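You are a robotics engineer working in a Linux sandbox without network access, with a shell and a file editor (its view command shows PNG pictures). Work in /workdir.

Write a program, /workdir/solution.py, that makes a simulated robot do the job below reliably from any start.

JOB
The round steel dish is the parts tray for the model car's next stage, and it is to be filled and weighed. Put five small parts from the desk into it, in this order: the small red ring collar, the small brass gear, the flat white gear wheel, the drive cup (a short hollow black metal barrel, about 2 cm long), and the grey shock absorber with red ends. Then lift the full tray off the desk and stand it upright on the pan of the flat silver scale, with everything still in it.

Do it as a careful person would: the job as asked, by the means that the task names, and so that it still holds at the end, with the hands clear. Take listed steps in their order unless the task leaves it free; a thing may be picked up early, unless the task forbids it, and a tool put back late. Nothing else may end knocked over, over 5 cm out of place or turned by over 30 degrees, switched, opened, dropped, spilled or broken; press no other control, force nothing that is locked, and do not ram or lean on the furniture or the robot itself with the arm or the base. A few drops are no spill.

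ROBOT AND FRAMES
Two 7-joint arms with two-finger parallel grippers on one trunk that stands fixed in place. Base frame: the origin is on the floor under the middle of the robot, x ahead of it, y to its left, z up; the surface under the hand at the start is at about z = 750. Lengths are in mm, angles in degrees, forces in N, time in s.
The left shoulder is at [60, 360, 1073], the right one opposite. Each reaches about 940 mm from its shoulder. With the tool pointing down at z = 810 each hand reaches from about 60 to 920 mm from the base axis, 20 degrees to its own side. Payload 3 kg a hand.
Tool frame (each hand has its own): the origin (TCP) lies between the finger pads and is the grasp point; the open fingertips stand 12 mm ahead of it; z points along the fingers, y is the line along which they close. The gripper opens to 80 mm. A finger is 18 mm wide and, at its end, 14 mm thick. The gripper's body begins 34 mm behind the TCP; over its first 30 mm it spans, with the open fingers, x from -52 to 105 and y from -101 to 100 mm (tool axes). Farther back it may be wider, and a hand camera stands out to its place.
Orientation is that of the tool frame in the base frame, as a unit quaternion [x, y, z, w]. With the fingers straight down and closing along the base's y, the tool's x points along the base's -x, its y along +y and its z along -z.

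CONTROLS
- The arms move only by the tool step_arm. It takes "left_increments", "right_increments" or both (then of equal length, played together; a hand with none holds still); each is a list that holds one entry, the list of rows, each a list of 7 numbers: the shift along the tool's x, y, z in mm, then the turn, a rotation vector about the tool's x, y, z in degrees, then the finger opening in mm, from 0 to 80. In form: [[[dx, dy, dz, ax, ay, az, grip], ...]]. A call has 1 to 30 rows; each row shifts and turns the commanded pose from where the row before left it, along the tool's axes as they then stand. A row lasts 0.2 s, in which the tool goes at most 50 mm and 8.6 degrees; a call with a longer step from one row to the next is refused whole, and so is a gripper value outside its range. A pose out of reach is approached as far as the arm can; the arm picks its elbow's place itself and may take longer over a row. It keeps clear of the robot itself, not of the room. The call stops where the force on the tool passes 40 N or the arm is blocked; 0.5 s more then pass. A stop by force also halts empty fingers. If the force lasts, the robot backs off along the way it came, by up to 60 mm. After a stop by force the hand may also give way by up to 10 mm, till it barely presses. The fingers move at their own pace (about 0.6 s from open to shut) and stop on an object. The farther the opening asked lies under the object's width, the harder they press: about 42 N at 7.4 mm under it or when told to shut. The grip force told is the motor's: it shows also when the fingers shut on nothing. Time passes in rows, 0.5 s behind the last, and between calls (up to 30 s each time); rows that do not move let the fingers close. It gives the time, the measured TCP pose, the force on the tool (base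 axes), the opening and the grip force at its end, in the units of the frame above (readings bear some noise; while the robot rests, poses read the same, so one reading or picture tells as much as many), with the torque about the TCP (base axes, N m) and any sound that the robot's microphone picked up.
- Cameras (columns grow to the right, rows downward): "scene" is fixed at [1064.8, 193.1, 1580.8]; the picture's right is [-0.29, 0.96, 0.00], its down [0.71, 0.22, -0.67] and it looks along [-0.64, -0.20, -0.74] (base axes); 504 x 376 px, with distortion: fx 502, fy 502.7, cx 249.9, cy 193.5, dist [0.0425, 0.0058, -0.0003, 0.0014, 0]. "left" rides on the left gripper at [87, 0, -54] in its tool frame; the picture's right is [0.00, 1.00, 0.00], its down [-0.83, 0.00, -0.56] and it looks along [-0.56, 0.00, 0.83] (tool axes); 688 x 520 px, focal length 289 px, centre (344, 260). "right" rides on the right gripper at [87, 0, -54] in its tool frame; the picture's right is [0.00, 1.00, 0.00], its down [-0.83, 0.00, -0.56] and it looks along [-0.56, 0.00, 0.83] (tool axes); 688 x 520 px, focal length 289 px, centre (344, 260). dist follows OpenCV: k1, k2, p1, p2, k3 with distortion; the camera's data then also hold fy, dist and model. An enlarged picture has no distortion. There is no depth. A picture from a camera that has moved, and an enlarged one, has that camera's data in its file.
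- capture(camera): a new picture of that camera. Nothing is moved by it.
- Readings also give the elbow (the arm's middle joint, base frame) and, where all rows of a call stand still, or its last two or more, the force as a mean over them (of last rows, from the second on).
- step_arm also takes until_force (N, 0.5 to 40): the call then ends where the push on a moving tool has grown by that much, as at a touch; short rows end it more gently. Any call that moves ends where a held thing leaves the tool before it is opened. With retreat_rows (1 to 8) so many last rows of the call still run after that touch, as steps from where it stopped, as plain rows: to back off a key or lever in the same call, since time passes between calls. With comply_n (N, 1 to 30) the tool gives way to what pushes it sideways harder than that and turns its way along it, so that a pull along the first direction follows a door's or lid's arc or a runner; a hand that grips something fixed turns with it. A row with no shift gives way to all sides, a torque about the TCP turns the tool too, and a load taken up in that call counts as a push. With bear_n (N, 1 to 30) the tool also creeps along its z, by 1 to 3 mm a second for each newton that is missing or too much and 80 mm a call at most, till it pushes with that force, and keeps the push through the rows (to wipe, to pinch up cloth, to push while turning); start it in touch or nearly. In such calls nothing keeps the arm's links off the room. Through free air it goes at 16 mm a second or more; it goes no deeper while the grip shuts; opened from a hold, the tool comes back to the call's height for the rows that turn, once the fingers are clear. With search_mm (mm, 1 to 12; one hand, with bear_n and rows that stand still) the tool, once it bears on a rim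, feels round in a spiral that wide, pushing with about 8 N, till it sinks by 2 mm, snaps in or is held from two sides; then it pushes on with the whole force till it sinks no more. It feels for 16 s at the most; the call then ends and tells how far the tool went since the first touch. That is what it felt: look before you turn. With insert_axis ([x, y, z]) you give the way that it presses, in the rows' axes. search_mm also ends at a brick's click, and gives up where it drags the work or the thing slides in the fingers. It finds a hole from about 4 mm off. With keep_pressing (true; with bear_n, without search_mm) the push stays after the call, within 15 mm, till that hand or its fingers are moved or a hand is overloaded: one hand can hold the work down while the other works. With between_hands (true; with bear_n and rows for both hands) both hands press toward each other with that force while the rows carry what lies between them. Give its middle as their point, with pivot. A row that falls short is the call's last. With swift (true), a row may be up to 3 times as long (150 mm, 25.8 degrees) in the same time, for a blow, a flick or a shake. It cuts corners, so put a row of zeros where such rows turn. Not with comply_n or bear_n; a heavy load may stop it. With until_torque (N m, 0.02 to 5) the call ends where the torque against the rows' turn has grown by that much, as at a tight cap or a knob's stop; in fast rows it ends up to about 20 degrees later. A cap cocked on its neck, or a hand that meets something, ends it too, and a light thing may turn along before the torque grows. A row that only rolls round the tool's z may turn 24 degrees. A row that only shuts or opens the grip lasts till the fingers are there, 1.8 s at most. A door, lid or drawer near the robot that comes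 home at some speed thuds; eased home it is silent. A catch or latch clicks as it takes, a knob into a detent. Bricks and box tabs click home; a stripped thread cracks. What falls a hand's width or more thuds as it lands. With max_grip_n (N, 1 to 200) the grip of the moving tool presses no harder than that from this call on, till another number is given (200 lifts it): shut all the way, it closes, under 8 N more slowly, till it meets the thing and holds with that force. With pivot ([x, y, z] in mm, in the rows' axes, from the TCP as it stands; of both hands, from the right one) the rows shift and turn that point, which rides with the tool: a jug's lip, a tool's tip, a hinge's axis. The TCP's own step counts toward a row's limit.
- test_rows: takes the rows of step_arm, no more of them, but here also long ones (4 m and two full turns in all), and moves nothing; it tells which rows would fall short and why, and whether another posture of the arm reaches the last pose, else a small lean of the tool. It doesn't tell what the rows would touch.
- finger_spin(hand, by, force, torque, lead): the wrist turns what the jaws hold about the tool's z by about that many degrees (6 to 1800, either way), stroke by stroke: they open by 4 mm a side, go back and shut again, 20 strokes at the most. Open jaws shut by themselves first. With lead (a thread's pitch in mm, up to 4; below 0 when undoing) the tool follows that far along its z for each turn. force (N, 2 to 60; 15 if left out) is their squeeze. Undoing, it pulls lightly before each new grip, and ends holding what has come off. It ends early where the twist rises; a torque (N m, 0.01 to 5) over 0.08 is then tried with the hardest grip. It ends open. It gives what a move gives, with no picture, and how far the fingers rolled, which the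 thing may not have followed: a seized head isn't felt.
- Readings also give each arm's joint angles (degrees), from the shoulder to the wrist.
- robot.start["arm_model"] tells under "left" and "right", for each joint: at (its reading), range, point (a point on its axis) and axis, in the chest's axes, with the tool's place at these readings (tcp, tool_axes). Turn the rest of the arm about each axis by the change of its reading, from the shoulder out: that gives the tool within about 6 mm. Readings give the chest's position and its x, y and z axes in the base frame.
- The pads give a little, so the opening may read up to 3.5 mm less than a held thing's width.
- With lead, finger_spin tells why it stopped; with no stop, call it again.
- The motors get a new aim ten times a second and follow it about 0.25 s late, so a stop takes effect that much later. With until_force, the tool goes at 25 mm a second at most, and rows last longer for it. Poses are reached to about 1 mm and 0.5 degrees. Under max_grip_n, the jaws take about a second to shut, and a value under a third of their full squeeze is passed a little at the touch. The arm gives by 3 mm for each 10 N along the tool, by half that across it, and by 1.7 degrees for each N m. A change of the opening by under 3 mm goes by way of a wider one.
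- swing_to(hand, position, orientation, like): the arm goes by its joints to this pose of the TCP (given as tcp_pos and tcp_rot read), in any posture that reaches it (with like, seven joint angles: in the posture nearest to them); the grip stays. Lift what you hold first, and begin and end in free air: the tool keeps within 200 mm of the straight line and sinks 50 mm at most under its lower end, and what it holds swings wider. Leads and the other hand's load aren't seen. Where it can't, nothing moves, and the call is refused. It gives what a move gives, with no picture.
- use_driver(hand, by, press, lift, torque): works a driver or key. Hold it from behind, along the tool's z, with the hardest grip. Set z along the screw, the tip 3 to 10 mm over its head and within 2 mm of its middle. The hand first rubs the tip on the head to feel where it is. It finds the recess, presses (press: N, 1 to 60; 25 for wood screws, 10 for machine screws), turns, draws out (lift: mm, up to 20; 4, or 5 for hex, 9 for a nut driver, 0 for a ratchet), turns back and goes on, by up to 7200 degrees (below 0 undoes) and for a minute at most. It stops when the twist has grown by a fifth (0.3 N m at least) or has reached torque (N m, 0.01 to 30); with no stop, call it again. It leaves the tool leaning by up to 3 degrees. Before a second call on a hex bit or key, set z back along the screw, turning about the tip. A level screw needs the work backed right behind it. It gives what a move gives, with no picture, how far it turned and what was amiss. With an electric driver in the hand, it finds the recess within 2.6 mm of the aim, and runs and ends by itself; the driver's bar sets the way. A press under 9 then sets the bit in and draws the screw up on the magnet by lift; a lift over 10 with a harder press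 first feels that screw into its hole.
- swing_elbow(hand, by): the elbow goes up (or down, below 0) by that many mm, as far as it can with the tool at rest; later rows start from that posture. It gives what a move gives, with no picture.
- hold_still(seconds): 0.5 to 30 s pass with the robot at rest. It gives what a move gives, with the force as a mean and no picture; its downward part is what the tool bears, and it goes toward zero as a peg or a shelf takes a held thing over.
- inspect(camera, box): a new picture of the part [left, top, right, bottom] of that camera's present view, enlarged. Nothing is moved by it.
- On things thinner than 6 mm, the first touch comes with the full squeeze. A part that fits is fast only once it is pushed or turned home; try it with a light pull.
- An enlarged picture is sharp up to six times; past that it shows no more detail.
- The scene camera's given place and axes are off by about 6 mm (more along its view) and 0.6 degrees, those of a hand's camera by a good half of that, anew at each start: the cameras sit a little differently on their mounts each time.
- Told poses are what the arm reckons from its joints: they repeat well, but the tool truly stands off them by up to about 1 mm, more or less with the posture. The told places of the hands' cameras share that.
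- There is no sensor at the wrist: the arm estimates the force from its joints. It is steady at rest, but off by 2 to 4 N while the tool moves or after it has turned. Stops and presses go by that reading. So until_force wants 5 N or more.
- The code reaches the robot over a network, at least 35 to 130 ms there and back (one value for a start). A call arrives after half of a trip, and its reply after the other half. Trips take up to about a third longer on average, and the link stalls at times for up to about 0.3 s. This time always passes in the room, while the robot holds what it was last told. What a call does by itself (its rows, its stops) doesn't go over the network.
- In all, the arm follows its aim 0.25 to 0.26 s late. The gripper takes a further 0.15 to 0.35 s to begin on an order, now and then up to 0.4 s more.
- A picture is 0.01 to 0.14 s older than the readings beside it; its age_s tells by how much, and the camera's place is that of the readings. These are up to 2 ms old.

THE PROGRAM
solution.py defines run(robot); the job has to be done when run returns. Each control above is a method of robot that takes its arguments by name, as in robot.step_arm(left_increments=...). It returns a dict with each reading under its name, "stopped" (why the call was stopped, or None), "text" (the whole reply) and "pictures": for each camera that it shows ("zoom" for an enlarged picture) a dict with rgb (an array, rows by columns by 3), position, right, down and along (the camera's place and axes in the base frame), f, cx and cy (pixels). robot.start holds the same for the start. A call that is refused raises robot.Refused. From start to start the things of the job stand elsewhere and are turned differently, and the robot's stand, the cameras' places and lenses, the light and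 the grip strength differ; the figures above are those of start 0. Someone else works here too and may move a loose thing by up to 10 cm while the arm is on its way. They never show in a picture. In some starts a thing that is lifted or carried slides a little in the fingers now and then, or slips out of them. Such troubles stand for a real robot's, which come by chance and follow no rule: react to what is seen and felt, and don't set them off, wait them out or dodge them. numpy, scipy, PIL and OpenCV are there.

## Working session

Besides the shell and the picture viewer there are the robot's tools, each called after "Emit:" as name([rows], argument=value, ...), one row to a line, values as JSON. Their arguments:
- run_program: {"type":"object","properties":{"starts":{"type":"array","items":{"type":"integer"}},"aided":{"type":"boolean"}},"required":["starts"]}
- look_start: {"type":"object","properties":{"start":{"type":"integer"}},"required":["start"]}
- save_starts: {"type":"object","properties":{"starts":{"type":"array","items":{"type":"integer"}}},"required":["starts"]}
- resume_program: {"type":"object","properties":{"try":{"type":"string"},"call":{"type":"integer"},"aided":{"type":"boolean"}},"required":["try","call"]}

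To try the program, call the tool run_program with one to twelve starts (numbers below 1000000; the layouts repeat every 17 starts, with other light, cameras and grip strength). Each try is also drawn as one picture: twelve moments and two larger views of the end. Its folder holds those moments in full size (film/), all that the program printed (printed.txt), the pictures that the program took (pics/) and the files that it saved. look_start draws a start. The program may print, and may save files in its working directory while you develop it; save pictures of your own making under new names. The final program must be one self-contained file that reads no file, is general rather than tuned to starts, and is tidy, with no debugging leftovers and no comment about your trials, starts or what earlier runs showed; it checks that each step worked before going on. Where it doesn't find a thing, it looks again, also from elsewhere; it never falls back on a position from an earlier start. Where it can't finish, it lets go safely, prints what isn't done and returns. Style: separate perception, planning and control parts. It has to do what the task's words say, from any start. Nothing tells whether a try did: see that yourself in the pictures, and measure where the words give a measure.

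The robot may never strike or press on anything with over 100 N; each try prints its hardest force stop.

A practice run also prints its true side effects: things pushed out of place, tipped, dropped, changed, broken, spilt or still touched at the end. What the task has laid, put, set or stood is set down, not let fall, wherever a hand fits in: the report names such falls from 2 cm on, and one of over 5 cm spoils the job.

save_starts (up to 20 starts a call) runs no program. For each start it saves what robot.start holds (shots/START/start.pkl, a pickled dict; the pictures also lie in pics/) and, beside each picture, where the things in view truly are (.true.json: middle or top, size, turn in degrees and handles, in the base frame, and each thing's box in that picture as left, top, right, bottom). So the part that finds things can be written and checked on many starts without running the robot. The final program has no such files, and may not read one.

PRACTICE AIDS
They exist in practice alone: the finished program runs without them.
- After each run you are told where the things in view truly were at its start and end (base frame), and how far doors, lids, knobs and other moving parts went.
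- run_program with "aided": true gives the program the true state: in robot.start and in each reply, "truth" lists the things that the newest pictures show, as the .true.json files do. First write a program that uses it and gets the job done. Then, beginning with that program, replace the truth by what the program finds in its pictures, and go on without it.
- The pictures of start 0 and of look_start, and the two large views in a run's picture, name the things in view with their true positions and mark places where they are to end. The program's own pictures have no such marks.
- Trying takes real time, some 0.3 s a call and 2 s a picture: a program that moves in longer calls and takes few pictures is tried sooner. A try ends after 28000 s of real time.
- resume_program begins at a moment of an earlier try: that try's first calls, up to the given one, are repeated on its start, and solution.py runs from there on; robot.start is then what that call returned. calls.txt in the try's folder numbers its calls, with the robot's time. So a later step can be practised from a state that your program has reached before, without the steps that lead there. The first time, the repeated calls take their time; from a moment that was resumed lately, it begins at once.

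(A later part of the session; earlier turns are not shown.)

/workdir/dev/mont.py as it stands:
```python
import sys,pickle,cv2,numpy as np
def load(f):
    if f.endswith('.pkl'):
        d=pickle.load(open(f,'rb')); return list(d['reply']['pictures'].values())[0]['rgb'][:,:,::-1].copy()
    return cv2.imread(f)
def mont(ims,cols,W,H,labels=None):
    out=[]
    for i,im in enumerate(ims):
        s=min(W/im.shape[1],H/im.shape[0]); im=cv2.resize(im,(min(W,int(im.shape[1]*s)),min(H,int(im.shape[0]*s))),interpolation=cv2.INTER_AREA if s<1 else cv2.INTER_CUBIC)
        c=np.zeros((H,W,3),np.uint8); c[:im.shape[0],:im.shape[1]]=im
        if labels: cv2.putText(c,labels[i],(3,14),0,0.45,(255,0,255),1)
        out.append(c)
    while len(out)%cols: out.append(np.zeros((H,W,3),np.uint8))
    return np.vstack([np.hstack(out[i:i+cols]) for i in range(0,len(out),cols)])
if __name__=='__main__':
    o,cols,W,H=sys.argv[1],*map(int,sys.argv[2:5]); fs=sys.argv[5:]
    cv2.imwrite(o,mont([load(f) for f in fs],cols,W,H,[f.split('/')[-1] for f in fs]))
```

```bash
cd /workdir && cat src/3_control.py
```

```text
# ======================================================================================
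# Control
# ======================================================================================

FAST, GENTLE, STEADY, SLOW, CREEP = 42.0, 20.0, 12.0, 4.0, 1.3      # mm in a row, at most
TURN_STEP = 8.0
MAX_ROWS = 30
TOUCH_FORCE = 6.0
FULL_GRIP, SOFT_GRIP = 200, 6
EMPTY_WIDTH = 0.8           # shut fingers that read less hold nothing
LOOK_HEIGHT = 70.0          # of the TCP over a part, for the last look at it
CARRY_MARGIN = 10.0         # a carried part passes this far over the tallest thing
DISH_CARRY_Z = DESK_Z + 36
HANDOVER = np.array([560.0, 0.0, DESK_Z])       # both hands reach the desk around here
MAX_ATTEMPTS = 8            # at each step

# The middles of the stretches of desk that the left and the right hand look over. Later
# rounds are for things that earlier ones did not find.
SURVEY_ROUNDS = [((640, 300), (640, -230)), ((560, 480), (600, 0)), ((720, 130), (700, -400))]


class JobError(Exception):
    """The job cannot be finished."""


class Arm:
    """One arm with its gripper and its camera."""

    def __init__(self, robot, side):
        self.robot, self.side = robot, side
        self.reach = Reach(robot.start, side)
        sign = 1 if side == "left" else -1
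        self.rest = Pose(np.array([400.0, sign * 540.0, DESK_Z + 280]), tool_down(-sign * 55))
        self._read(robot.start)
        self.opening = 80.0
        self.lens = robot.start["pictures"][side]
        self.mount, self.mount_scores = told_mount(self.lens, self.pose), [0.5]

    def _read(self, reply):
        self.pose = Pose(np.array(reply[f"{self.side}_tcp_pos"], float),
                         Rotation.from_quat(reply[f"{self.side}_tcp_rot"]))
        self.width = float(reply[f"{self.side}_grip_width"])

    @property
    def yaw(self):
        return self.reach.wrist_yaw(self.pose)

    @property
    def is_holding(self):
        return self.opening == 0 and self.width > EMPTY_WIDTH

    def is_at(self, pose, tolerance=5.0):
        turn = (self.pose.rotation.inv() * pose.rotation).magnitude()
        return (np.linalg.norm(self.pose.position - pose.position) < tolerance
                and np.degrees(turn) < tolerance)

    def height_over(self, pose):
        return self.pose.position[2] - pose.position[2]

    def _line(self, start, goal, step, eased=False):
        """Poses on a straight line to the goal, turning within the wrist's range."""
        ends = np.array([[*pose.position, *lean_and_yaw(pose.rotation)[0],
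                          self.reach.wrist_yaw(pose)] for pose in (start, goal)])
        change = ends[1] - ends[0]
        turn = np.linalg.norm(change[3:6]) + abs(change[6])
        count = max(np.linalg.norm(change[:3]) / step, turn / TURN_STEP)
        shares = np.linspace(0, 1, 2 + int(1.5 * count + 1 if eased else count))[1:]
        if eased:
            shares = shares ** 2 * (3 - 2 * shares)
        return [Pose(way[:3], Rotation.from_rotvec(way[3:6], degrees=True) * tool_down(way[6]))
                for way in ends[0] + shares[:, None] * change]

    def _follow(self, path, **options):
        """Go through poses, one in each row; False if something stopped the move."""
        rows = [[*map(float, a.locate(b.position)),
                 *map(float, (a.rotation.inv() * b.rotation).as_rotvec(degrees=True)),
                 float(self.opening)] for a, b in zip([self.pose] + path, path)]
        for first in range(0, len(rows), MAX_ROWS):
            increments = {f"{self.side}_increments": [rows[first:first + MAX_ROWS]]}
            reply = self.robot.step_arm(**increments, **options)
            self._read(reply)
            if reply["stopped"]:
                return False
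        return True

    def move(self, goal, step=FAST):
        """Go straight to a pose; False if the tool did not get there."""
        if not self._follow(self._line(self.pose, goal, step, eased=True)) and self.opening == 0:
            self._follow([self.pose] * 3)       # fingers that lost their load need time to shut
        return self.is_at(goal)

    def feel(self, goal, beyond=0.0):
        """Go slowly to a pose and that far below it, till the tool touches; True if it did."""
        for _ in range(2):      # an early touch may be no more than noise in the force reading
            way = goal.position - self.pose.position
            near = goal.shifted(-way * 5 / max(np.linalg.norm(way), 5))
            path = (self._line(self.pose, near, SLOW)
                    + self._line(near, goal.shifted(-UP * beyond), CREEP))
            touched = not self._follow(path, until_force=TOUCH_FORCE)
            if self.height_over(goal) < 3:
                break
        return touched

    def lower(self):
        """Creep straight down till what is held stands on something."""
        self._follow(self._line(self.pose, self.pose.at_height(DESK_Z + TIP - 4), CREEP),
                     until_force=TOUCH_FORCE)

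    def rise(self, z):
        if self.pose.position[2] < z - 3:
            self.move(self.pose.at_height(z), GENTLE)

    def travel(self, goal, opening=80.0):
        """Take the empty hand to a pose in free air; False if it did not get there."""
        self.rise(min(DESK_Z + LOOK_HEIGHT, goal.position[2]))
        if self.is_at(goal) and self.opening == opening:
            return True
        self.opening = opening
        return self.move(goal) or self.move(goal, GENTLE)

    def park(self):
        self.travel(self.rest)

    def open(self, opening):
        self.opening = min(opening, 80.0)
        self._follow([self.pose], max_grip_n=FULL_GRIP)

    def shut(self, force=FULL_GRIP):
        self.opening = 0.0
        self._follow([self.pose] * 2, max_grip_n=force)

    def let_go(self, opening):
        """Open the fingers and draw them back along their length."""
        self.open(opening)
        self.move(self.pose.shifted(-30 * self.pose.rotation.apply(UP)), STEADY)

    def _capture(self):
        return self.robot.capture(camera=self.side)["pictures"][self.side]

    def _calibrate(self):
        """Measure how the camera sits, unless that is known well enough."""
        if self.width > 75 and max(self.mount_scores) < 0.85 and len(self.mount_scores) < 5:
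            mount, score = measure_mount(View(self._capture(), self.pose, self.width, self.mount))
            if score > max(self.mount_scores):
                self.mount = mount
            self.mount_scores.append(score)

    def take_stand(self, pose):
        """Take the open hand to a pose to look from; False if it did not get there."""
        arrived = self.travel(pose)
        self._calibrate()
        return arrived

    def look(self, centre=None, reach=None):
        """A new picture: the whole view, or the part of it around a place, enlarged."""
        if centre is None:
            return View(self._capture(), self.pose, self.width, self.mount)
        corners = np.vstack([square_grid(centre + UP * z, reach, 2 * reach) for z in (0, 20)])
        pixels = View(self.lens, self.pose, self.width, self.mount).project(corners)
        size = np.array(self.lens["rgb"].shape[1::-1])
        low = np.clip(pixels.min(axis=0), 0, size - 80)
        high = np.clip(pixels.max(axis=0), low + 80, size)
        reply = self.robot.inspect(camera=self.side, box=[int(edge) for edge in (*low, *high)])
        return View(reply["pictures"]["zoom"], self.pose, self.width, self.mount)


class Desk:
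    """What is known of the things on the desk."""

    def __init__(self):
        self.things = {}
        self.clutter = KDTree(np.zeros((0, 2)))

    @property
    def dish(self):
        return self.things.get(DISH)

    @property
    def scale(self):
        return self.things.get(SCALE)

    def is_packed(self, name):
        return name in self.things and is_over_dish(self.things[name].foot, self.dish)

    def open_steps(self):
        """The things that are not yet where they belong, in the job's order."""
        steps = [name for name in PARTS if not self.is_packed(name)]
        if not (self.dish and self.scale and is_on_pan(self.dish, self.scale)):
            steps.append(DISH)
        return steps

    def obstacles(self, *but):
        button = Thing("tare button", BUTTON, self.scale.place(BUTTON_PLACE))
        return [thing for thing in self.things.values() if thing.name not in but] + [button]

    def note(self, thing, lost=False):
        """Record a sighting, unless it is at odds with a part's known place; True if recorded."""
        known = self.things.get(thing.name)
        if known and thing.name == DISH:
            for name in filter(self.is_packed, PARTS):
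                part = self.things[name]
                self.things[name] = replace(part, foot=part.foot + thing.foot - known.foot)
        elif known and thing.name in PARTS and not lost:
            if (is_over_dish(thing.foot, self.dish) != self.is_packed(thing.name)
                    or level_distance(thing.foot, known.foot) > 130):
                return False
        self.things[thing.name] = thing
        return True

    def take_in(self, sights, lost=()):
        """Record the dish and the parts that views show around places; returns their names."""
        seen = set()
        near_dish = [(view, centre, reach) for view, centre, reach in sights if DISH in lost
                     or np.abs(self.dish.foot - centre)[:2].max() < reach]
        dish = best_match(find_dish(*sight, self.scale) for sight in near_dish)
        if dish and self.note(dish):
            seen.add(DISH)
        parts = [part for sight in sights for part in find_parts(*sight, self.dish, self.scale)]
        for name in PARTS:
            part = best_match(part for part in parts if part.name == name)
            if part and self.note(part, name in lost):
                seen.add(name)
        return seen

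    def note_clutter(self, sights):
        places = np.vstack([find_clutter(*sight) for sight in sights])
        for thing in self.things.values():
            places = places[thing.outline_distance(places) > 1.3 * thing.shape.height + 8]
        self.clutter = KDTree(np.vstack([self.clutter.data, places[:, :2]]))


class Job:
    """Works through the steps, checking each one."""

    def __init__(self, robot):
        self.arms = [Arm(robot, "left"), Arm(robot, "right")]
        self.desk = Desk()
        self.failures = []      # tool poses at which a grasp has failed
        self.free_side = None   # the bearing at which the dish's rim is to be gripped
        self.unseen = []        # parts that were put into the dish but are not to be seen

    # ----- looking -----

    def survey(self, wanted):
        """Look over the whole desk from above for the wanted things; returns those not found."""
        wanted = set(wanted)
        for middles in SURVEY_ROUNDS:
            sights, scales = [], []
            # A hand that is out at work moves first, to make room for the other.
            for arm, middle in sorted(zip(self.arms, middles), key=lambda x: x[0].is_at(x[0].rest)):
                middle = at_height(middle, DESK_Z)
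                arm.take_stand(Pose(middle + (-113, 0, 326), tool_down(0)))
                if SCALE in wanted:
                    scales.append(find_scale(arm.look(), middle, 270))
                for offset in itertools.product((-110, 110), (-135, 135), (0,)):
                    sights.append((arm.look(middle + offset, 170), middle + offset, 150))
            scale = best_match(scales)
            if scale and self.desk.note(scale):
                wanted.remove(SCALE)
            wanted -= self.desk.take_in(sights, wanted)
            self.desk.note_clutter(sights)
            if not wanted:
                break
        return wanted

    def engage(self, arm):
        """Get the other hand out of this one's way."""
        for other in self.arms:
            if other is not arm:
                other.park()

    def nearest_arm(self, place):
        return min(self.arms, key=lambda arm: level_distance(place, arm.reach.shoulder)
                   + 100 * arm.is_at(arm.rest))

    def look_down(self, arm, place, height, turn=0):
        self.engage(arm)
        arm.take_stand(plan_view(arm.reach, arm.mount, place, height, arm.yaw + turn))

    def observe(self, arm, centre, reach, lost=()):
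        return self.desk.take_in([(arm.look(centre, reach + 15), centre, reach)], lost)

    def check_dish(self, arm, names):
        """Make sure that these parts are in the dish, or find where they are instead."""
        unseen = {DISH, *names}
        for turn in (0, 80, -160):
            self.look_down(arm, self.desk.dish.foot, 170, turn)
            unseen -= self.observe(arm, self.desk.dish.foot, 60)
            if DISH in unseen:
                self.recover(arm, DISH)
            if not unseen:
                break
        self.unseen = [name for name in names if name in unseen and not self.search(arm, name)]

    def check_scale(self):
        scale = self.desk.scale
        arm = self.nearest_arm(scale.foot)
        self.look_down(arm, scale.foot, 300, wrap(arm.reach.outward(scale.foot) - arm.yaw))
        seen = find_scale(arm.look(scale.foot, 230), scale.foot, 120)
        if seen:
            self.desk.note(seen)
        else:
            self.require([SCALE])

    def search(self, arm, name):
        """Look for a thing around its last place, then everywhere; False if it is nowhere."""
        place = self.desk.things[name].foot
        for turn in (0, 90):
            self.look_down(arm, place, 260, turn)
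            if name in self.observe(arm, place, 150, [name]):
                return True
        return not self.survey([name])

    def require(self, names):
        missing = self.survey(names)
        if missing:
            raise JobError(f"cannot find the {', the '.join(sorted(missing))}")

    def recover(self, arm, name):
        if not self.search(arm, name):
            raise JobError(f"cannot find the {name} any more")

    # ----- filling the dish -----

    def plan_pick(self, arm, name, near_yaw=None):
        part = self.desk.things[name]
        return plan_pick(arm.reach, part, self.desk.obstacles(name), self.desk.clutter,
                         self.failures, near_yaw or arm.reach.outward(part.foot))

    def choose_arm(self, name):
        """The arm that takes a part best, if possible one that also reaches the dish."""
        options = []
        for arm in self.arms:
            grasp = self.plan_pick(arm, name)
            if grasp:
                lean = arm.reach.least_lean(self.desk.dish.foot + UP * (DISH_FLOOR + TIP))
                cost = (grasp.cost + (300 if lean is None else 4 * lean) + 3 * arm.is_at(arm.rest)
                        + level_distance(grasp.thing.foot, arm.reach.shoulder) / 50)
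                options.append((cost, arm, grasp))
        if not options:
            raise JobError(f"the {name} is out of reach")
        return min(options, key=lambda option: option[0])[1:]

    def approach(self, arm, grasp):
        """Hover over a part till it is seen right under the hand; the final grasp, or None."""
        name = grasp.thing.name
        for _ in range(4):
            foot = grasp.thing.foot
            arm.take_stand(grasp.pose.at_height(foot[2] + LOOK_HEIGHT))
            if name not in self.observe(arm, foot, 55):
                return None
            grasp = self.plan_pick(arm, name, arm.yaw)
            if grasp is None or arm.is_at(grasp.pose.at_height(foot[2] + LOOK_HEIGHT), 20):
                return grasp
        return None

    def pick(self, arm, grasp):
        """Feel for the surface beside a part and grip the part; False if that fails."""
        arm.opening = grasp.opening
        arm.move(grasp.pose.shifted(UP * 28), GENTLE)
        on_surface = grasp.pose.shifted(-UP * grasp.tip_height)
        arm.feel(on_surface, 4)
        if arm.height_over(on_surface) < 2.5:
            arm.move(arm.pose.shifted(UP * grasp.tip_height), SLOW)
            arm.shut(SOFT_GRIP if grasp.by_ends else FULL_GRIP)
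            if -(12 if grasp.by_ends else 4) < arm.width - grasp.width < 3:
                return True
        self.failures.append(grasp.pose)
        arm.let_go(grasp.opening)
        return False

    def carry(self, arm, grasp, goal):
        """Take the held part over a pose, just clear of the other things; False if that fails."""
        tallest = max(thing.foot[2] + thing.shape.height for thing in self.desk.obstacles(*PARTS))
        z = tallest + CARRY_MARGIN - goal.rotation.apply(grasp.held_foot)[2]
        arm.rise(z)
        return arm.is_holding and arm.move(goal.at_height(z), GENTLE) and arm.is_holding

    def carry_into_dish(self, arm, grasp):
        """Bring the held part down on the dish's floor; False if that fails."""
        for _ in range(4):
            dish = self.desk.dish
            goal = plan_into_dish(arm.reach, grasp, dish, self.free_side,
                                  self.desk.obstacles(grasp.thing.name, DISH))
            if goal is None or not self.carry(arm, grasp, goal):
                return False
            seen = (find_dish(arm.look(dish.foot, 75), dish.foot, 20, self.desk.scale)
                    or find_dish(arm.look(), dish.foot, 120, self.desk.scale))
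            if seen is None:
                return False
            self.desk.note(seen)
            if level_distance(seen.foot, dish.foot) < 5:
                goal = goal.shifted(seen.foot - dish.foot)
                arm.feel(goal, 8)
                if arm.height_over(goal) < 13:
                    return True
        return False

    def put_aside(self, arm, grasp, wanted):
        """Bring the held part down on a free place of the desk."""
        obstacles = self.desk.obstacles(grasp.thing.name)
        spot = free_spot(wanted, grasp.thing.shape, obstacles, self.desk.clutter)
        goal = plan_onto_desk(arm.reach, grasp, spot, obstacles) or grasp.pose
        if not (self.carry(arm, grasp, goal) and arm.feel(goal, 4)) and arm.is_holding:
            arm.lower()

    def transfer(self, name):
        """One attempt to put a part into the dish, or else to where that is easier."""
        arm, grasp = self.choose_arm(name)
        self.engage(arm)
        grasp = self.approach(arm, grasp)
        if grasp is None or not self.pick(arm, grasp):
            self.recover(arm, name)
            return
        packed = not grasp.by_ends and self.carry_into_dish(arm, grasp)
        if arm.is_holding and not packed:
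            self.put_aside(arm, grasp, grasp.thing.foot if grasp.by_ends else HANDOVER)
        foot = arm.pose.apply(grasp.held_foot)
        foot[2] = support_height(foot, self.desk.dish, self.desk.scale)
        self.desk.note(replace(grasp.thing, foot=foot), lost=True)
        arm.let_go(grasp.opening if grasp.by_ends else arm.width + RELEASE_GAP)
        if not packed:
            self.recover(arm, name)
        self.check_dish(arm if packed else self.nearest_arm(self.desk.dish.foot), [name] * packed)

    # ----- weighing -----

    def plan_dish_move(self, obstacles):
        """The arm, grasp and target for the dish's next move: onto the pan, else nearer to it."""
        dish, scale = self.desk.dish, self.desk.scale
        for target in (scale.place(PAN_PLACE),
                       free_spot(HANDOVER, dish.shape, [scale], self.desk.clutter)):
            for arm in sorted(self.arms, key=lambda x: level_distance(target, x.reach.shoulder)):
                grasp = plan_rim_grasp(arm.reach, dish, target, obstacles, self.failures)
                if grasp:
                    return arm, grasp, target
        raise JobError(f"the {DISH} is out of reach")

    def grip_rim(self, arm, grasp):
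        """Pinch the dish's wall, after a last look at it; the final grasp, or None."""
        dish, back = grasp.thing, -grasp.pose.rotation.apply(UP)
        arm.travel(grasp.pose.shifted(back * 25 + UP * 30), RIM_OPENING)
        seen = find_dish(arm.look(dish.foot, 75), dish.foot, 20, self.desk.scale)
        if seen is None or np.linalg.norm(seen.foot - dish.foot) > 6:
            return None
        grasp = replace(grasp, thing=replace(dish, foot=seen.foot),
                        pose=grasp.pose.shifted(seen.foot - dish.foot))
        arm.move(grasp.pose.shifted(back * 22), GENTLE)
        arm.feel(grasp.pose)
        if arm.is_at(grasp.pose, 4.0):
            arm.shut()
            if arm.is_holding and arm.width < RIM_THICKNESS + 3:
                return grasp
        self.failures.append(grasp.pose)
        arm.let_go(RIM_OPENING)
        return None

    def follow_pan(self, arm, grasp, target):
        """Where the pan's middle is now, seen past the dish that the hand holds over it."""
        view, scale = arm.look(), self.desk.scale
        view.hide(arm.pose.apply(grasp.held_foot) + np.vstack([circle(56, 23), circle(48, -4)]))
        seen = find_scale(view, scale.foot, 110, scale.yaw + np.arange(-40, 41, 4))
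        if seen is None:
            return target
        self.desk.note(seen)
        return seen.place(PAN_PLACE)

    def carry_dish(self, arm, grasp, target):
        """Lift the held dish level and bring it down on the target; False if that fails."""
        lifted = plan_dish_landing(arm.reach, grasp, at_height(grasp.thing.foot, DISH_CARRY_Z))
        if lifted is None or not arm.move(lifted, STEADY):
            return False
        for _ in range(3):
            goal = plan_dish_landing(arm.reach, grasp, target)
            if goal is None or not arm.is_holding:
                return False
            arrived = arm.move(goal.shifted(UP * (DISH_CARRY_Z - target[2])), STEADY)
            if not (arrived and arm.is_holding):
                return False
            now = self.follow_pan(arm, grasp, target) if target[2] > DESK_Z else target
            if level_distance(now, target) < 8:
                return arm.feel(goal, 6)
            target = now
        return False

    def weigh(self):
        """One attempt to stand the full dish on the pan, or else where that is easier."""
        self.check_scale()
        arm, _, _ = self.plan_dish_move(self.desk.obstacles(DISH))
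        self.check_dish(arm, PARTS)
        if self.desk.open_steps() != [DISH]:
            return
        arm, grasp, target = self.plan_dish_move(self.desk.obstacles(DISH))
        self.engage(arm)
        grasp = self.grip_rim(arm, grasp)
        if grasp is None:
            return
        if not self.carry_dish(arm, grasp, target) and arm.is_holding:
            arm.lower()
        self.desk.note(resting_dish(arm.pose.apply(grasp.held_foot), self.desk.scale))
        arm.let_go(RIM_OPENING)
        self.check_scale()
        self.check_dish(self.nearest_arm(self.desk.dish.foot), PARTS)

    # ----- the whole job -----

    def work(self):
        self.require(SHAPES)
        _, grasp, _ = self.plan_dish_move(self.desk.obstacles(DISH, *PARTS))
        self.free_side = bearing(grasp.pose.position - grasp.thing.foot)
        attempts = dict.fromkeys(SHAPES, 0)
        while self.desk.open_steps():
            name = self.desk.open_steps()[0]
            attempts[name] += 1
            if attempts[name] > MAX_ATTEMPTS:
                raise JobError(f"{MAX_ATTEMPTS} attempts at the {name} failed")
            if name == DISH:
                self.weigh()
            else:
                self.transfer(name)

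    def clear_hands(self):
        """Set down whatever is still held, and draw both hands back."""
        for arm in self.arms:
            if arm.is_holding:
                arm.lower()
                arm.let_go(arm.width + 12)
            arm.park()

    def report(self):
        for name in self.desk.open_steps():
            print(f"Not done: the {name} is not "
                  + (f"on the {SCALE}'s pan." if name == DISH else f"in the {DISH}."))
        for name in self.unseen:
            print(f"Not sure: the {name} was put into the {DISH}, but is not to be seen there.")
        if not self.desk.open_steps() and not self.unseen:
            print(f"Done: the {DISH} stands on the {SCALE} with all five parts in it.")


def run(robot):
    job = Job(robot)
    for stage in (job.work, job.clear_hands):
        try:
            stage()
        except (JobError, robot.Refused) as reason:
            print(f"Stopped: {reason}")
    job.report()
```

```bash
cd /workdir && cat dev/patch_log.py dev/build dev/sum dev/lg dev/e2.py dev/ev.py dev/show.py dev/crop.py; ls runs
```

```text
# ---- development only: logging ----
import pickle as _pk, time as _time, traceback as _tb
_NAMES={'red collar':COLLAR,'brass pinion':PINION,'spur gear':WHEEL,'drive cup':CUP,'model shock absorber':SHOCK,'steel parts dish':DISH,'parts scale':SCALE}
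_LOG=open('log.txt','w',buffering=1); _TRUTH={}; _PICS=[]; _CALLS=[]; _N=[0]
np.set_printoptions(precision=1,suppress=True)
def _log(*a): print(*a,file=_LOG)
def _note(d):
    for t in d.get('truth',[]):
        if t['name'] in _NAMES:
            n=_NAMES[t['name']]; o=_TRUTH.get(n)
            if o and (np.linalg.norm(np.array(o['centre'])-t['centre'])>1.8 or abs(o['tilt']-t['tilt'])>2): _log('      ~',n,t['centre'],'tilt',t['tilt'],'yaw',t['yaw'],t['foot_top_z'])
            _TRUTH[n]=t
class _Robot:
    def __init__(s,r): s.r=r; s.start=r.start; s.Refused=r.Refused; _note(r.start)
    def __getattr__(s,k):
        def f(**kw):
            _N[0]+=1
            d=getattr(s.r,k)(**kw)
            if k=='step_arm':
                h='left' if 'left_increments' in kw else 'right'
                extra=[l for l in d['text'].split('\n') if not l.startswith(('clock','left','right','chest','stopped','truth'))]
                _log(_N[0],h[0],'t',d['clock'],'n',len(kw[h+'_increments'][0]),d[h+'_tcp_pos'],'yaw %.0f lean %.0f'%(lean_and_yaw(Rotation.from_quat(d[h+'_tcp_rot']))[1],np.linalg.norm(lean_and_yaw(Rotation.from_quat(d[h+'_tcp_rot']))[0])),'F',d[h+'_contact_force'],'w',d[h+'_grip_width'],d[h+'_gripper_force'],'feel' if 'until_force' in kw else '',(d['stopped'] or '').replace('the force on the tool changed by as much as was asked','TOUCH').split('; the comm')[0],*extra)
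            _note(d); return d
        return f
def _keep(arm,p):
    p['index']=len(_PICS)
    _PICS.append(dict(side=arm.side,call=_N[0],png=cv2.imencode('.png',p['rgb'],[cv2.IMWRITE_PNG_COMPRESSION,1])[1],pic={k:x for k,x in p.items() if k!='rgb'},pos=arm.pose.position,quat=arm.pose.rotation.as_quat(),width=arm.width,truth=dict(_TRUTH)))
    return p
_look=Arm.look; _cap=Arm._capture
def _look2(self,*a,**k):
    v=_look(self,*a,**k)
    if 'index' not in v.picture: _keep(self,v.picture)
    return v
Arm.look=_look2; Arm._capture=lambda self:_keep(self,_cap(self))
View.index=property(lambda v:v.picture.get('index',-1))
def _fmt(r):
    if isinstance(r,Thing): return f"<{r.name} {r.foot} yaw {r.yaw:.0f} h {r.shape.height} s {r.score:.2f}"+(f" tilt {r.tilt.as_rotvec(degrees=True)}" if r.tilt.magnitude()>0 else '')+">"
    if isinstance(r,Grasp): return f"<grasp {r.pose.position} open {r.opening} w {r.width} cost {r.cost:.0f} ends {r.by_ends}>"
    if isinstance(r,Pose): return f"<pose {r.position}>"
    if isinstance(r,View): return f"pic{r.index}"
    if isinstance(r,Arm): return r.side
    if isinstance(r,dict): return _fmt(list(r.values()))
    if isinstance(r,Shape): return ''
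    if isinstance(r,(list,tuple,set)): return '['+' '.join(map(_fmt,r))+']'
    if isinstance(r,np.ndarray) and r.size>6: return f'array{r.shape}'
    if isinstance(r,(Job,Reach)): return ''
    return str(r)
def _trace(name,f,args=True,before=False):
    def g(*a,**k):
        if before: _log('>>',name,*map(_fmt,a))
        t=_time.process_time(); r=f(*a,**k)
        if name.startswith('find_'): _CALLS.append((name,a[0].index,a[1:3]))
        if not before or r is not None: _log('  ',name,*(map(_fmt,a[:3]) if args and not before else ()),'->',_fmt(r),'' if before else '(%.1fs)'%(_time.process_time()-t))
        return r
    return g
def _wrap_all():
    G=globals()
    for n in list(G):
        if n.startswith(('find_','measure_')): G[n]=_trace(n,G[n])
        if n in('plan_pick','plan_into_dish','plan_onto_desk','plan_rim_grasp'): G[n]=_trace(n,G[n],False)
    for n in ('survey','transfer','pick','weigh','check_dish','check_scale','search','put_aside','carry_into_dish','grip_rim','carry_dish','clear_hands'):
        if hasattr(Job,n): setattr(Job,n,_trace(n,getattr(Job,n),before=True))
_run=run
def run(robot):
    _wrap_all()
    try: _run(_Robot(robot))
    except Exception:
        _log(_tb.format_exc()); raise
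    finally:
        _pk.dump(dict(pics=_PICS,calls=_CALLS),open('data.pkl','wb'))
#!/bin/bash
# build [patch files...]
cd /workdir; cat src/*.py "$@" > solution.py; python3 -m py_compile solution.py && rm -rf __pycache__; awk 'length>100{print FILENAME": "FNR": "length}' src/*.py; wc -l solution.py
#!/bin/bash
# short summary of runs
for r in "$@"; do echo "== $r: $(grep -o '>> [a-z_]*' $r/log.txt | sed 's/>> //; s/transfer/\nT/; s/carry_into_dish/in/; s/check_dish/cd/; s/check_scale/cs/; s/clear_hands//' | tr -d '\n' | sed 's/Tpickincd/+/g')"; dev/lg $r/log.txt | grep -E '^[0-9]+ [lr] ' | grep '@' | grep -v 'TOUCH *$' | cut -c1-200; grep -h -i "thud\|click\|sound" $r/log.txt | cut -c1-160; done
#!/bin/bash
sed 's/ stops so far.*//; s/stopped in row \([0-9]*\) ([a-z]* hand):/@\1/; s/  */ /g' "$@"
exec(open('dev/ev.py').read())
from collections import defaultdict
which=sys.argv[1]; S=defaultdict(list); F=defaultdict(list); t0=time.time(); nc=0
ALLM=[]; _bm=best_match
def best_match(ms):
    ms=list(ms); ALLM.append(ms); return _bm(ms)
for run in sys.argv[2:]:
    d=load(run)
    for nm,i,a in d['calls']:
        if nm!='find_'+which or i<0: continue
        p=d['pics'][i]; v=mkview(p,d['M'][p['side']]); c,reach=a[0],a[1]
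        far=v.position[2]>1000; dish,scale=truth(p,DISH),truth(p,SCALE); ALLM.clear()
        if which=='parts':
            if not far: reach=min(reach,70)
            find_parts(v,c,reach,dish,scale); res=sum(ALLM[-5:],[])
        elif which=='dish': find_dish(v,c,reach,scale); res=ALLM[-1]
        else:
            if far and p['width']<70: continue
            if not far: v.hide(dish.place(np.vstack([circle(56,23),circle(48,-4)])))
            find_scale(v,c,reach if far else 110,*([] if far else [range(-40,41,4)])); res=ALLM[-1]
        nc+=1
        for n in (PARTS if which=='parts' else [DISH if which=='dish' else SCALE]):
            t=truth(p,n); mine=[r for r in res if r.name==n]; tag=f"{run.split('/')[-1].replace('start','')}:{i}"
            tol=(8 if far else 5) if which=='parts' else 10
            hit=[r for r in mine if t is not None and level_distance(r.foot,t.foot)<tol]
            if t is not None and np.abs(t.foot-c)[:2].max()<reach-(0 if which!='parts' else 25 if n==SHOCK else 10) and (which!='parts' or abs(t.foot[2]-support_height(t.foot,dish,scale))<6):
                kind='far' if far else 'desk' if t.foot[2]<752 else 'raised'
                pts=v.project(t.foot+spin(t.yaw).apply(outline_points(t.shape))+UP*t.shape.height*.7)
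                vis=ndimage.map_coordinates(v.unhidden,pts.T[::-1],order=0).mean()
                if vis>(0.99 if which=='parts' else .5 if which=='dish' else .3):
                    b=max(hit,key=lambda r:r.score) if hit else None
                    e=v.tool.rotation.inv().apply(at_height(b.foot-t.foot,0))[:2] if b else [np.nan]*2
                    S[n,kind].append((b.score if b else -1,*e,wrap(2*(b.yaw-t.yaw))/2 if b and n in (SHOCK,SCALE) else 0,tag+('L' if b and b.shape!=t.shape else '')))
            for r in mine:
                if r not in hit and not (hit and level_distance(r.foot,t.foot)<20 and r.score<max(h.score for h in hit)):
                    near=[m[:9] for m in SHAPES if truth(p,m) is not None and truth(p,m).outline_distance(r.foot)<5]
                    F[n].append((r.score,tag+':%d,%d,%d'%tuple(r.foot),near[:1]))
for k in sorted(S):
    a=np.array([x[:4] for x in S[k]]); o=np.argsort(a[:,0])
    print(k[0][:9],k[1],len(a),'med %.2f'%np.median(a[:,0]),'sd',np.sqrt(np.nanmean(a[:,1:]**2,0)),'max',np.nanmax(np.abs(a[:,1:]),0),'low',*[f'{a[j,0]:.2f} {S[k][j][4]}' for j in o[:3]],*[x[4] for x in S[k] if x[4][-1]=='L'][:4])
for n in F:
    out={}
    for s,t,w in sorted(F[n],key=lambda x:-x[0]): out.setdefault(t.rsplit(':',1)[0],f'{s:.2f} {t} {"".join(w)} |')
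    print('FALSE',n,*list(out.values())[:4])
print((time.time()-t0)/nc,'s per call')
import sys,json,pickle,time,glob,os
exec(''.join(open(f).read() for f in sorted(glob.glob('src/*.py'))))
np.set_printoptions(precision=1,suppress=True,linewidth=200)
sys.path.insert(0,'dev')
from mont import mont
def truth(p,n):
    t=p['truth'].get(n)
    if t is None: return None
    foot=at_height(t['centre'],t['foot_top_z'][0]); yaw=0; shape=SHAPES[n]
    if n==SHOCK: yaw=t['yaw']-90; foot=foot-heading(yaw)*11.5
    if n==SCALE: yaw=t['yaw']+90
    if n==CUP and 45<t['tilt']<135: shape=LYING_CUP
    return Thing(n,shape,foot,yaw)
def mkview(p,mount=None):
    pic=dict(p['pic'],rgb=cv2.imdecode(p['png'],1))
    P=Pose(p['pos'],Rotation.from_quat(p['quat']))
    return View(pic,P,p['width'],mount or told_mount(pic,P))
import hashlib,inspect
_src=open('src/1_perception.py').read(); _key=hashlib.md5((_src[_src.index('def pad_edges'):_src.index('class TopView')]+''.join(l for l in _src.split('\n') if l.startswith('PAD'))).encode()).hexdigest()[:8]
def load(run):
    d=pickle.load(open(run+'/data.pkl','rb')); M={}; B={}; c=f'/tmp/m_{_key}_{os.path.basename(run)}.pkl'
    if os.path.exists(c): M,B=pickle.load(open(c,'rb'))
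    else:
        for p in d['pics']:
            if p['pic']['f']<400 and p['pic']['cx']==344 and p['width']>70 and B.get(p['side'],-1)<0.8:
                m,s=measure_mount(mkview(p))
                if s>B.get(p['side'],-1): B[p['side']]=s; M[p['side']]=m
        pickle.dump((M,B),open(c,'wb'))
    d['M']=M; d['B']=B
    return d
# usage: show.py out cols W H run:idx ...
import sys,pickle,cv2,glob
sys.path.insert(0,'dev')
from mont import mont
o,cols,W,H=sys.argv[1],*map(int,sys.argv[2:5]); ims=[];L=[]; C={}
for a in sys.argv[5:]:
    if ':' not in a: ims.append(cv2.imread(a)); L.append(a[-24:]); continue
    r,idx=a.split(':'); n,s=r.split('_'); f=f'runs/{n}_start{s}/data.pkl'
    if f not in C: C={f:pickle.load(open(f,'rb'))}
    for i in idx.split(','):
        ims.append(cv2.imdecode(C[f]['pics'][int(i)]['png'],1)[:,:,::-1].copy()); L.append(f'{r}:{i}')
cv2.imwrite(o,mont(ims,cols,W,H,L))
# crop.py out run:idx:x,y|name ...
exec(open('dev/ev.py').read())
ims=[];L=[];C={}
N=dict(collar=COLLAR,pinion=PINION,wheel=WHEEL,cup=CUP,shock=SHOCK,dish=DISH,scale=SCALE)
for a in sys.argv[2:]:
    r,i,w=a.split(':'); run='runs/%s_start%s'%tuple(r.split('_'))
    if run not in C: C={run:load(run)}
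    d=C[run]; p=d['pics'][int(i)]; v=mkview(p,d['M'][p['side']])
    c=truth(p,N[w]).foot if w in N else np.array([*map(float,w.split(',')),750][:3])
    top=TopView(v,c,{'dish':70,'scale':150}.get(w,35),.5)
    m=np.dstack([top.black,top.brass,top.red])*255; m=np.maximum(m,ramp(top.edge_strength,0,.12)[...,None]*110)
    ims.append(np.vstack([top.rgb[...,::-1],m]).astype('u1')); L.append(a[2:])
cv2.imwrite(sys.argv[1],mont(ims,min(8,len(ims)),190,380,L))
002_start0
003_start0
004_start0
005_start11
005_start15
005_start16
005_start3
005_start5
005_start7
006_start1
006_start9
007_start17
007_start19
007_start20
007_start21
007_start22
007_start23
007_start25
007_start27
007_start29
007_start30
```

```bash
cd /workdir && dev/lg runs/007_start30/log.txt | awk '/>> weigh/{f=1} f' | cut -c1-220 | head -130
```

```text
>> weigh 
>> check_scale 
109 l t 205.7 n 22 [399.1, 540.3, 1029.1] yaw -55 lean 0 F [-0.5, -1.0, -1.0] w 80.1 0.1 
110 r t 210.3 n 20 [695.8, -114.5, 996.7] yaw 21 lean 0 F [-0.4, 0.8, 2.7] w 80.1 0.1 
 find_scale pic38 [ 680.8 -118.7 750. ] 120 -> <scale [ 679.9 -119.8 750. ] yaw 0 h 18 s 0.88> (0.9s)
 plan_rim_grasp -> <grasp [499.9 9.5 770.2] open 16.0 w 4.5 cost 7 ends False> (0.1s)
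>> check_dish right [red collar brass gear white gear wheel drive cup shock absorber]
112 r t 213.9 n 10 [582.5, 57.3, 866.8] yaw 21 lean 0 F [0.1, 2.9, 3.5] w 80.1 0.0 
 find_dish pic39 [537.3 40.9 750. ] 60 -> <parts tray [537.1 42. 750. ] yaw 0 h 21 s 0.87> (0.1s)
 find_parts pic39 [537.3 40.9 750. ] 60 -> [<red collar [521.9 44.5 754. ] yaw 0 h 6 s 0.82> <brass gear [532.3 65.3 754. ] yaw 0 h 5 s 0.83> <white gear wheel [534.1 24.5 754. ] yaw 0 h 5 s 0.97> <drive cup [515.2 58.4 
 plan_rim_grasp -> <grasp [499.6 10.6 770.2] open 16.0 w 4.5 cost 7 ends False> (0.1s)
>> grip_rim right <grasp [499.6 10.6 770.2] open 16.0 w 4.5 cost 7 ends False>
114 r t 220.6 n 26 [493.6, 4.4, 823.5] yaw 130 lean 20 F [2.4, 1.5, -2.1] w 15.9 0.1 
 find_dish pic40 [537.1 42. 750. ] 20 -> <parts tray [538.7 41.7 750. ] yaw 0 h 21 s 0.87> (0.1s)
116 r t 222.1 n 4 [495.9, 5.9, 790.9] yaw 130 lean 20 F [1.5, 0.4, 0.0] w 15.9 0.1 
117 r t 224.5 n 9 [501.2, 10.8, 770.3] yaw 130 lean 20 F [-0.2, 0.2, 0.0] w 15.9 0.1 feel 
118 r t 225.6 n 2 [501.1, 10.6, 770.1] yaw 130 lean 20 F [-0.3, 0.7, 0.0] w 2.4 34.6 
 ~ parts tray [538.0, 44.0, 761.0] tilt 1 yaw -179.0 [750.0, 772.0]
 ~ white gear wheel [534.0, 26.0, 757.0] tilt 1 yaw 51.0 [754.0, 760.0]
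 grip_rim -> <grasp [501.2 10.3 770.2] open 16.0 w 4.5 cost 7 ends False> 
>> carry_dish right <grasp [501.2 10.3 770.2] open 16.0 w 4.5 cost 7 ends False> [ 697.9 -119.8 768. ]
119 r t 227.4 n 6 [501.1, 10.3, 806.5] yaw 130 lean 20 F [-0.6, 0.5, -2.4] w 2.4 34.9 
 ~ red collar [522.0, 44.0, 794.0] tilt 1 yaw 132.0 [791.0, 797.0]
 ~ parts tray [538.0, 43.0, 797.0] tilt 1 yaw -179.0 [786.0, 809.0]
 ~ brass gear [532.0, 65.0, 793.0] tilt 1 yaw -95.0 [791.0, 796.0]
 ~ white gear wheel [535.0, 25.0, 793.0] tilt 1 yaw 51.0 [791.0, 796.0]
 ~ drive cup [515.0, 59.0, 800.0] tilt 1 yaw -57.0 [791.0, 809.0]
 ~ shock absorber [548.0, 66.0, 798.0] tilt 1 yaw -167.0 [791.0, 805.0]
120 r t 234.0 n 30 [660.6, -151.2, 806.1] yaw 130 lean 20 F [-1.0, 1.5, -1.4] w 1.8 35.3 
 ~ red collar [687.0, -93.0, 782.0] tilt 6 yaw 123.0 [778.0, 785.0]
 ~ parts tray [701.0, -118.0, 788.0] tilt 6 yaw 179.0 [771.0, 805.0]
 ~ brass gear [733.0, -102.0, 784.0] tilt 6 yaw -169.0 [781.0, 788.0]
 ~ white gear wheel [707.0, -123.0, 785.0] tilt 6 yaw 50.0 [781.0, 789.0]
 ~ drive cup [700.0, -94.0, 786.0] tilt 86 yaw 158.0 [777.0, 795.0]
 ~ shock absorber [694.0, -3.0, 760.0] tilt 162 yaw -22.0 [748.0, 772.0]
 find_scale pic41 [ 679.9 -119.8 750. ] 110 -> <scale [ 678.5 -120.4 750. ] yaw -1 h 18 s 0.71> (0.3s)
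122 r t 236.0 n 13 [660.3, -151.2, 797.2] yaw 130 lean 21 F [0.6, -1.4, 0.0] w 1.8 35.1 feel @5 TOUCH
 ~ red collar [687.0, -92.0, 777.0] tilt 6 yaw 124.0 [773.0, 781.0]
 ~ parts tray [701.0, -118.0, 782.0] tilt 6 yaw 180.0 [766.0, 799.0]
 ~ brass gear [732.0, -101.0, 781.0] tilt 6 yaw -168.0 [777.0, 784.0]
 ~ white gear wheel [707.0, -122.0, 779.0] tilt 6 yaw 51.0 [775.0, 783.0]
 ~ drive cup [699.0, -93.0, 781.0] tilt 90 yaw 166.0 [773.0, 790.0]
123 r t 237.1 n 11 [660.3, -151.2, 797.2] yaw 130 lean 20 F [-0.4, -0.8, 1.4] w 1.8 34.6 feel @3 TOUCH
 carry_dish -> True 
124 r t 238.1 n 1 [660.2, -151.5, 796.7] yaw 130 lean 20 F [0.3, -0.1, -0.6] w 15.9 0.1 
 ~ red collar [687.0, -92.0, 775.0] tilt 0 yaw 124.0 [772.0, 778.0]
 ~ parts tray [701.0, -118.0, 778.0] tilt 0 yaw -180.0 [768.0, 789.0]
 ~ brass gear [732.0, -100.0, 774.0] tilt 0 yaw -168.0 [772.0, 777.0]
 ~ white gear wheel [707.0, -121.0, 774.0] tilt 0 yaw 51.0 [772.0, 777.0]
 ~ drive cup [706.0, -95.0, 779.0] tilt 90 yaw -13.0 [770.0, 787.0]
125 r t 239.6 n 5 [652.9, -158.4, 825.0] yaw 130 lean 20 F [-0.1, 0.4, -0.5] w 15.9 0.0 
 ~ drive cup [699.0, -93.0, 778.0] tilt 90 yaw 167.0 [771.0, 786.0]
>> check_scale 
126 r t 245.4 n 26 [693.8, -115.4, 997.0] yaw 21 lean 0 F [-0.8, 1.2, 3.7] w 79.8 0.1 
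 find_scale pic42 [ 678.5 -120.4 750. ] 120 -> <scale [ 680.1 -119.3 750. ] yaw 0 h 18 s 0.87> (0.9s)
>> check_dish right [red collar brass gear white gear wheel drive cup shock absorber]
128 r t 248.2 n 6 [742.6, -102.9, 884.7] yaw 21 lean 0 F [-2.3, 1.0, 5.2] w 79.8 0.1 
 find_dish pic43 [ 697.7 -119.6 768. ] 60 -> <parts tray [ 701.9 -117.3 768. ] yaw 0 h 21 s 0.69> (0.1s)
 find_parts pic43 [ 697.7 -119.6 768. ] 60 -> [<red collar [687.1 -91.9 772. ] yaw 0 h 6 s 0.91> <brass gear [732.5 -99.2 772. ] yaw 0 h 5 s 0.89> <white gear wheel [ 706.8 -120.9 772. ] yaw 0 h 5 s 0.97>] (0.7s)
130 r t 253.0 n 17 [694.4, -70.6, 884.8] yaw 101 lean 0 F [-0.7, 0.1, 1.1] w 79.8 0.1 
 find_dish pic44 [ 701.9 -117.3 768. ] 60 -> <parts tray [ 701. -117.7 768. ] yaw 0 h 21 s 0.73> (0.1s)
 find_parts pic44 [ 701.9 -117.3 768. ] 60 -> [<red collar [686.3 -92.5 772. ] yaw 0 h 6 s 0.85> <brass gear [732. -99.7 772. ] yaw 0 h 5 s 0.87> <white gear wheel [ 706.3 -121.3 772. ] yaw 0 h 5 s 0.97>] (0.8s)
132 r t 260.6 n 30 [724.0, -158.1, 884.6] yaw -57 lean 0 F [-4.0, 4.7, 7.7] w 79.8 0.2 
133 r t 261.6 n 2 [723.8, -159.5, 884.2] yaw -59 lean 0 F [-3.0, 4.3, 7.7] w 79.8 0.0 
 find_dish pic45 [ 701. -117.7 768. ] 60 -> <parts tray [ 701.3 -118.2 768. ] yaw 0 h 21 s 0.70> (0.1s)
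 find_parts pic45 [ 701. -117.7 768. ] 60 -> [<red collar [686.8 -92.5 772. ] yaw 0 h 6 s 0.78> <brass gear [ 732.1 -100.4 772. ] yaw 0 h 5 s 0.81> <white gear wheel [ 706.4 -121.4 772. ] yaw 0 h 5 s 0.95> <drive cup [69
>> search right shock absorber
135 r t 263.8 n 5 [728.2, -127.6, 979.7] yaw -59 lean 0 F [-2.9, 4.2, 7.4] w 79.8 0.1 
 find_dish pic46 [ 715.5 -105.6 772. ] 150 -> <parts tray [ 701.4 -118.4 768. ] yaw 0 h 21 s 0.72> (0.3s)
 find_parts pic46 [ 715.5 -105.6 772. ] 150 -> [<red collar [687.4 -92.6 772. ] yaw 0 h 6 s 0.83> <brass gear [ 732.6 -100.1 772. ] yaw 0 h 5 s 0.83> <white gear wheel [ 706.7 -121.5 772. ] yaw 0 h 5 s 0.90> <drive cup [
137 r t 270.3 n 18 [737.2, -93.1, 979.0] yaw 31 lean 0 F [-1.5, 1.8, 3.2] w 79.8 0.1 
 find_dish pic47 [ 715.5 -105.6 772. ] 150 -> <parts tray [ 700.3 -117.5 768. ] yaw 0 h 21 s 0.63> (1.7s)
 find_parts pic47 [ 715.5 -105.6 772. ] 150 -> [<red collar [686.1 -91.2 772. ] yaw 0 h 6 s 0.82> <brass gear [731.8 -99. 772. ] yaw 0 h 5 s 0.88> <white gear wheel [ 705.7 -120.5 772. ] yaw 0 h 5 s 0.93>] (2.0s)
>> survey [shock absorber]
139 r t 276.8 n 11 [527.2, -230.9, 1075.9] yaw 0 lean 0 F [-0.5, 3.1, 4.8] w 79.8 0.1 
144 l t 280.2 n 12 [527.2, 300.4, 1075.5] yaw 0 lean 0 F [-2.4, -0.9, -1.0] w 80.1 0.1 
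 find_dish pic51 [750. -95. 750.] 150 -> <parts tray [ 702.5 -116.5 768. ] yaw 0 h 21 s 0.65> (1.3s)
 find_parts pic48 [ 530. -365. 750.] 150 -> [] (0.3s)
 find_parts pic49 [530. -95. 750.] 150 -> [<red collar [687.8 -91.2 772. ] yaw 0 h 6 s 0.91>] (1.1s)
 find_parts pic50 [ 750. -365. 750.] 150 -> [<drive cup [ 707.6 -404.2 750. ] yaw 60 h 12 s 0.60>] (0.6s)
 find_parts pic51 [750. -95. 750.] 150 -> [<red collar [687.8 -91.2 772. ] yaw 0 h 6 s 0.94> <brass gear [732.9 -98.4 772. ] yaw 0 h 5 s 0.93> <white gear wheel [ 707.3 -120.2 772. ] yaw 0 h 5 s 0.92> <drive cup [699.5 -
 find_parts pic52 [530. 165. 750.] 150 -> [] (0.3s)
 find_parts pic53 [530. 435. 750.] 150 -> [] (0.3s)
 find_parts pic54 [750. 165. 750.] 150 -> [] (0.3s)
 find_parts pic55 [750. 435. 750.] 150 -> [] (0.3s)
 find_clutter pic48 [ 530. -365. 750.] 150 -> array(439, 3) (0.0s)
 find_clutter pic49 [530. -95. 750.] 150 -> array(1028, 3) (0.0s)
 find_clutter pic50 [ 750. -365. 750.] 150 -> array(1888, 3) (0.0s)
 find_clutter pic51 [750. -95. 750.] 150 -> array(1578, 3) (0.0s)
 find_clutter pic52 [530. 165. 750.] 150 -> array(514, 3) (0.0s)
 find_clutter pic53 [530. 435. 750.] 150 -> array(524, 3) (0.0s)
 find_clutter pic54 [750. 165. 750.] 150 -> array(141, 3) (0.0s)
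 find_clutter pic55 [750. 435. 750.] 150 -> array(994, 3) (0.0s)
149 l t 289.0 n 9 [447.1, 480.1, 1075.9] yaw -0 lean 0 F [-2.2, -1.3, -1.6] w 80.1 0.0 
154 r t 291.9 n 10 [488.3, 0.5, 1075.3] yaw -0 lean 0 F [-2.0, 1.3, 3.9] w 79.8 0.1 
 find_dish pic62 [ 710. -135. 750.] 150 -> <parts tray [ 700.8 -118.1 768. ] yaw 0 h 21 s 0.61> (1.3s)
 find_parts pic56 [450. 345. 750.] 150 -> [] (0.4s)
 find_parts pic57 [450. 615. 750.] 150 -> [] (0.4s)
 find_parts pic58 [670. 345. 750.] 150 -> [] (0.3s)
 find_parts pic59 [670. 615. 750.] 150 -> [] (0.4s)
 find_parts pic60 [ 490. -135. 750.] 150 -> [] (0.8s)
 find_parts pic61 [490. 135. 750.] 150 -> [] (0.3s)
 find_parts pic62 [ 710. -135. 750.] 150 -> [<red collar [687. -92.1 772. ] yaw 0 h 6 s 0.86> <brass gear [731.6 -99.8 772. ] yaw 0 h 5 s 0.90> <white gear wheel [ 705.9 -121. 772. ] yaw 0 h 5 s 0.91> <drive cup [698.8 -
 find_parts pic63 [710. 135. 750.] 150 -> [] (0.5s)
 find_clutter pic56 [450. 345. 750.] 150 -> array(731, 3) (0.0s)
 find_clutter pic57 [450. 615. 750.] 150 -> array(978, 3) (0.0s)
 find_clutter pic58 [670. 345. 750.] 150 -> array(300, 3) (0.0s)
 find_clutter pic59 [670. 615. 750.] 150 -> array(451, 3) (0.0s)
 find_clutter pic60 [ 490. -135. 750.] 150 -> array(952, 3) (0.0s)
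 find_clutter pic61 [490. 135. 750.] 150 -> array(415, 3) (0.0s)
 find_clutter pic62 [ 710. -135. 750.] 150 -> array(1368, 3) (0.0s)
 find_clutter pic63 [710. 135. 750.] 150 -> array(171, 3) (0.0s)
 survey -> [] 
 search -> True 
>> transfer shock absorber
 plan_pick -> <grasp [695. -12.9 763.5] open 30.0 w 14 cost 20 ends False> (0.0s)
 plan_pick -> <grasp [695. -12.9 763.5] open 30.0 w 14 cost 19 ends False> (0.0s)
159 l t 301.1 n 12 [400.5, 540.1, 1030.5] yaw -55 lean 0 F [0.5, -0.4, -1.2] w 80.1 0.1 
160 r t 305.2 n 17 [696.6, -12.9, 820.8] yaw 81 lean 0 F [0.2, 1.4, 1.3] w 79.8 0.0 
 find_parts pic64 [695. -12.9 750. ] 55 -> [<red collar [685.4 -18.5 750. ] yaw 0 h 6 s 0.56>] (0.8s)
>> search right shock absorber
162 r t 307.9 n 6 [699.2, 12.4, 957.7] yaw 81 lean 0 F [-0.9, 0.5, 0.0] w 79.8 0.1 
 find_dish pic65 [695. -12.9 750. ] 150 -> <parts tray [ 702. -114.8 768. ] yaw 0 h 21 s 0.61> (1.3s)
 find_parts pic65 [695. -12.9 750. ] 150 -> [<red collar [687. -92.2 772. ] yaw 0 h 6 s 0.82> <brass gear [732.5 -99.1 772. ] yaw 0 h 5 s 0.80> <drive cup [699.6 -93. 772. ] yaw 75 h 12 s 0.66>] (1.3s)
164 r t 314.7 n 18 [670.1, -7.5, 956.4] yaw 171 lean 1 F [0.7, -1.3, -0.1] w 79.8 0.0 
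 find_dish pic66 [695. -12.9 750. ] 150 -> <parts tray [ 700.9 -118.9 768. ] yaw 0 h 21 s 0.77> (0.2s)
 find_parts pic66 [695. -12.9 750. ] 150 -> [<red collar [686. -93. 772.] yaw 0 h 6 s 0.86> <brass gear [ 731.8 -100.1 772. ] yaw 0 h 5 s 0.89> <white gear wheel [ 706.3 -121.7 772. ] yaw 0 h 5 s 0.91> <drive cup [699.1 
 search -> True 
>> transfer shock absorber
 plan_pick -> <grasp [689.1 -10.9 763.5] open 20.0 w 14 cost 72 ends False> (0.1s)
```

```bash
cd /workdir && python3 dev/show.py view/a1.png 3 460 400 007_30:41,42,47,64,65,66; ls runs/007_start30 runs/007_start30/film
```

```text
runs/007_start30:
calls.txt
data.pkl
film
film.png
log.txt
pics
printed.txt
solution.py

runs/007_start30/film:
00_0s.png
01_25s.png
02_55s.png
03_76s.png
04_96s.png
05_118s.png
06_152s.png
07_180s.png
08_221s.png
09_262s.png
10_324s.png
11_366s.png
```

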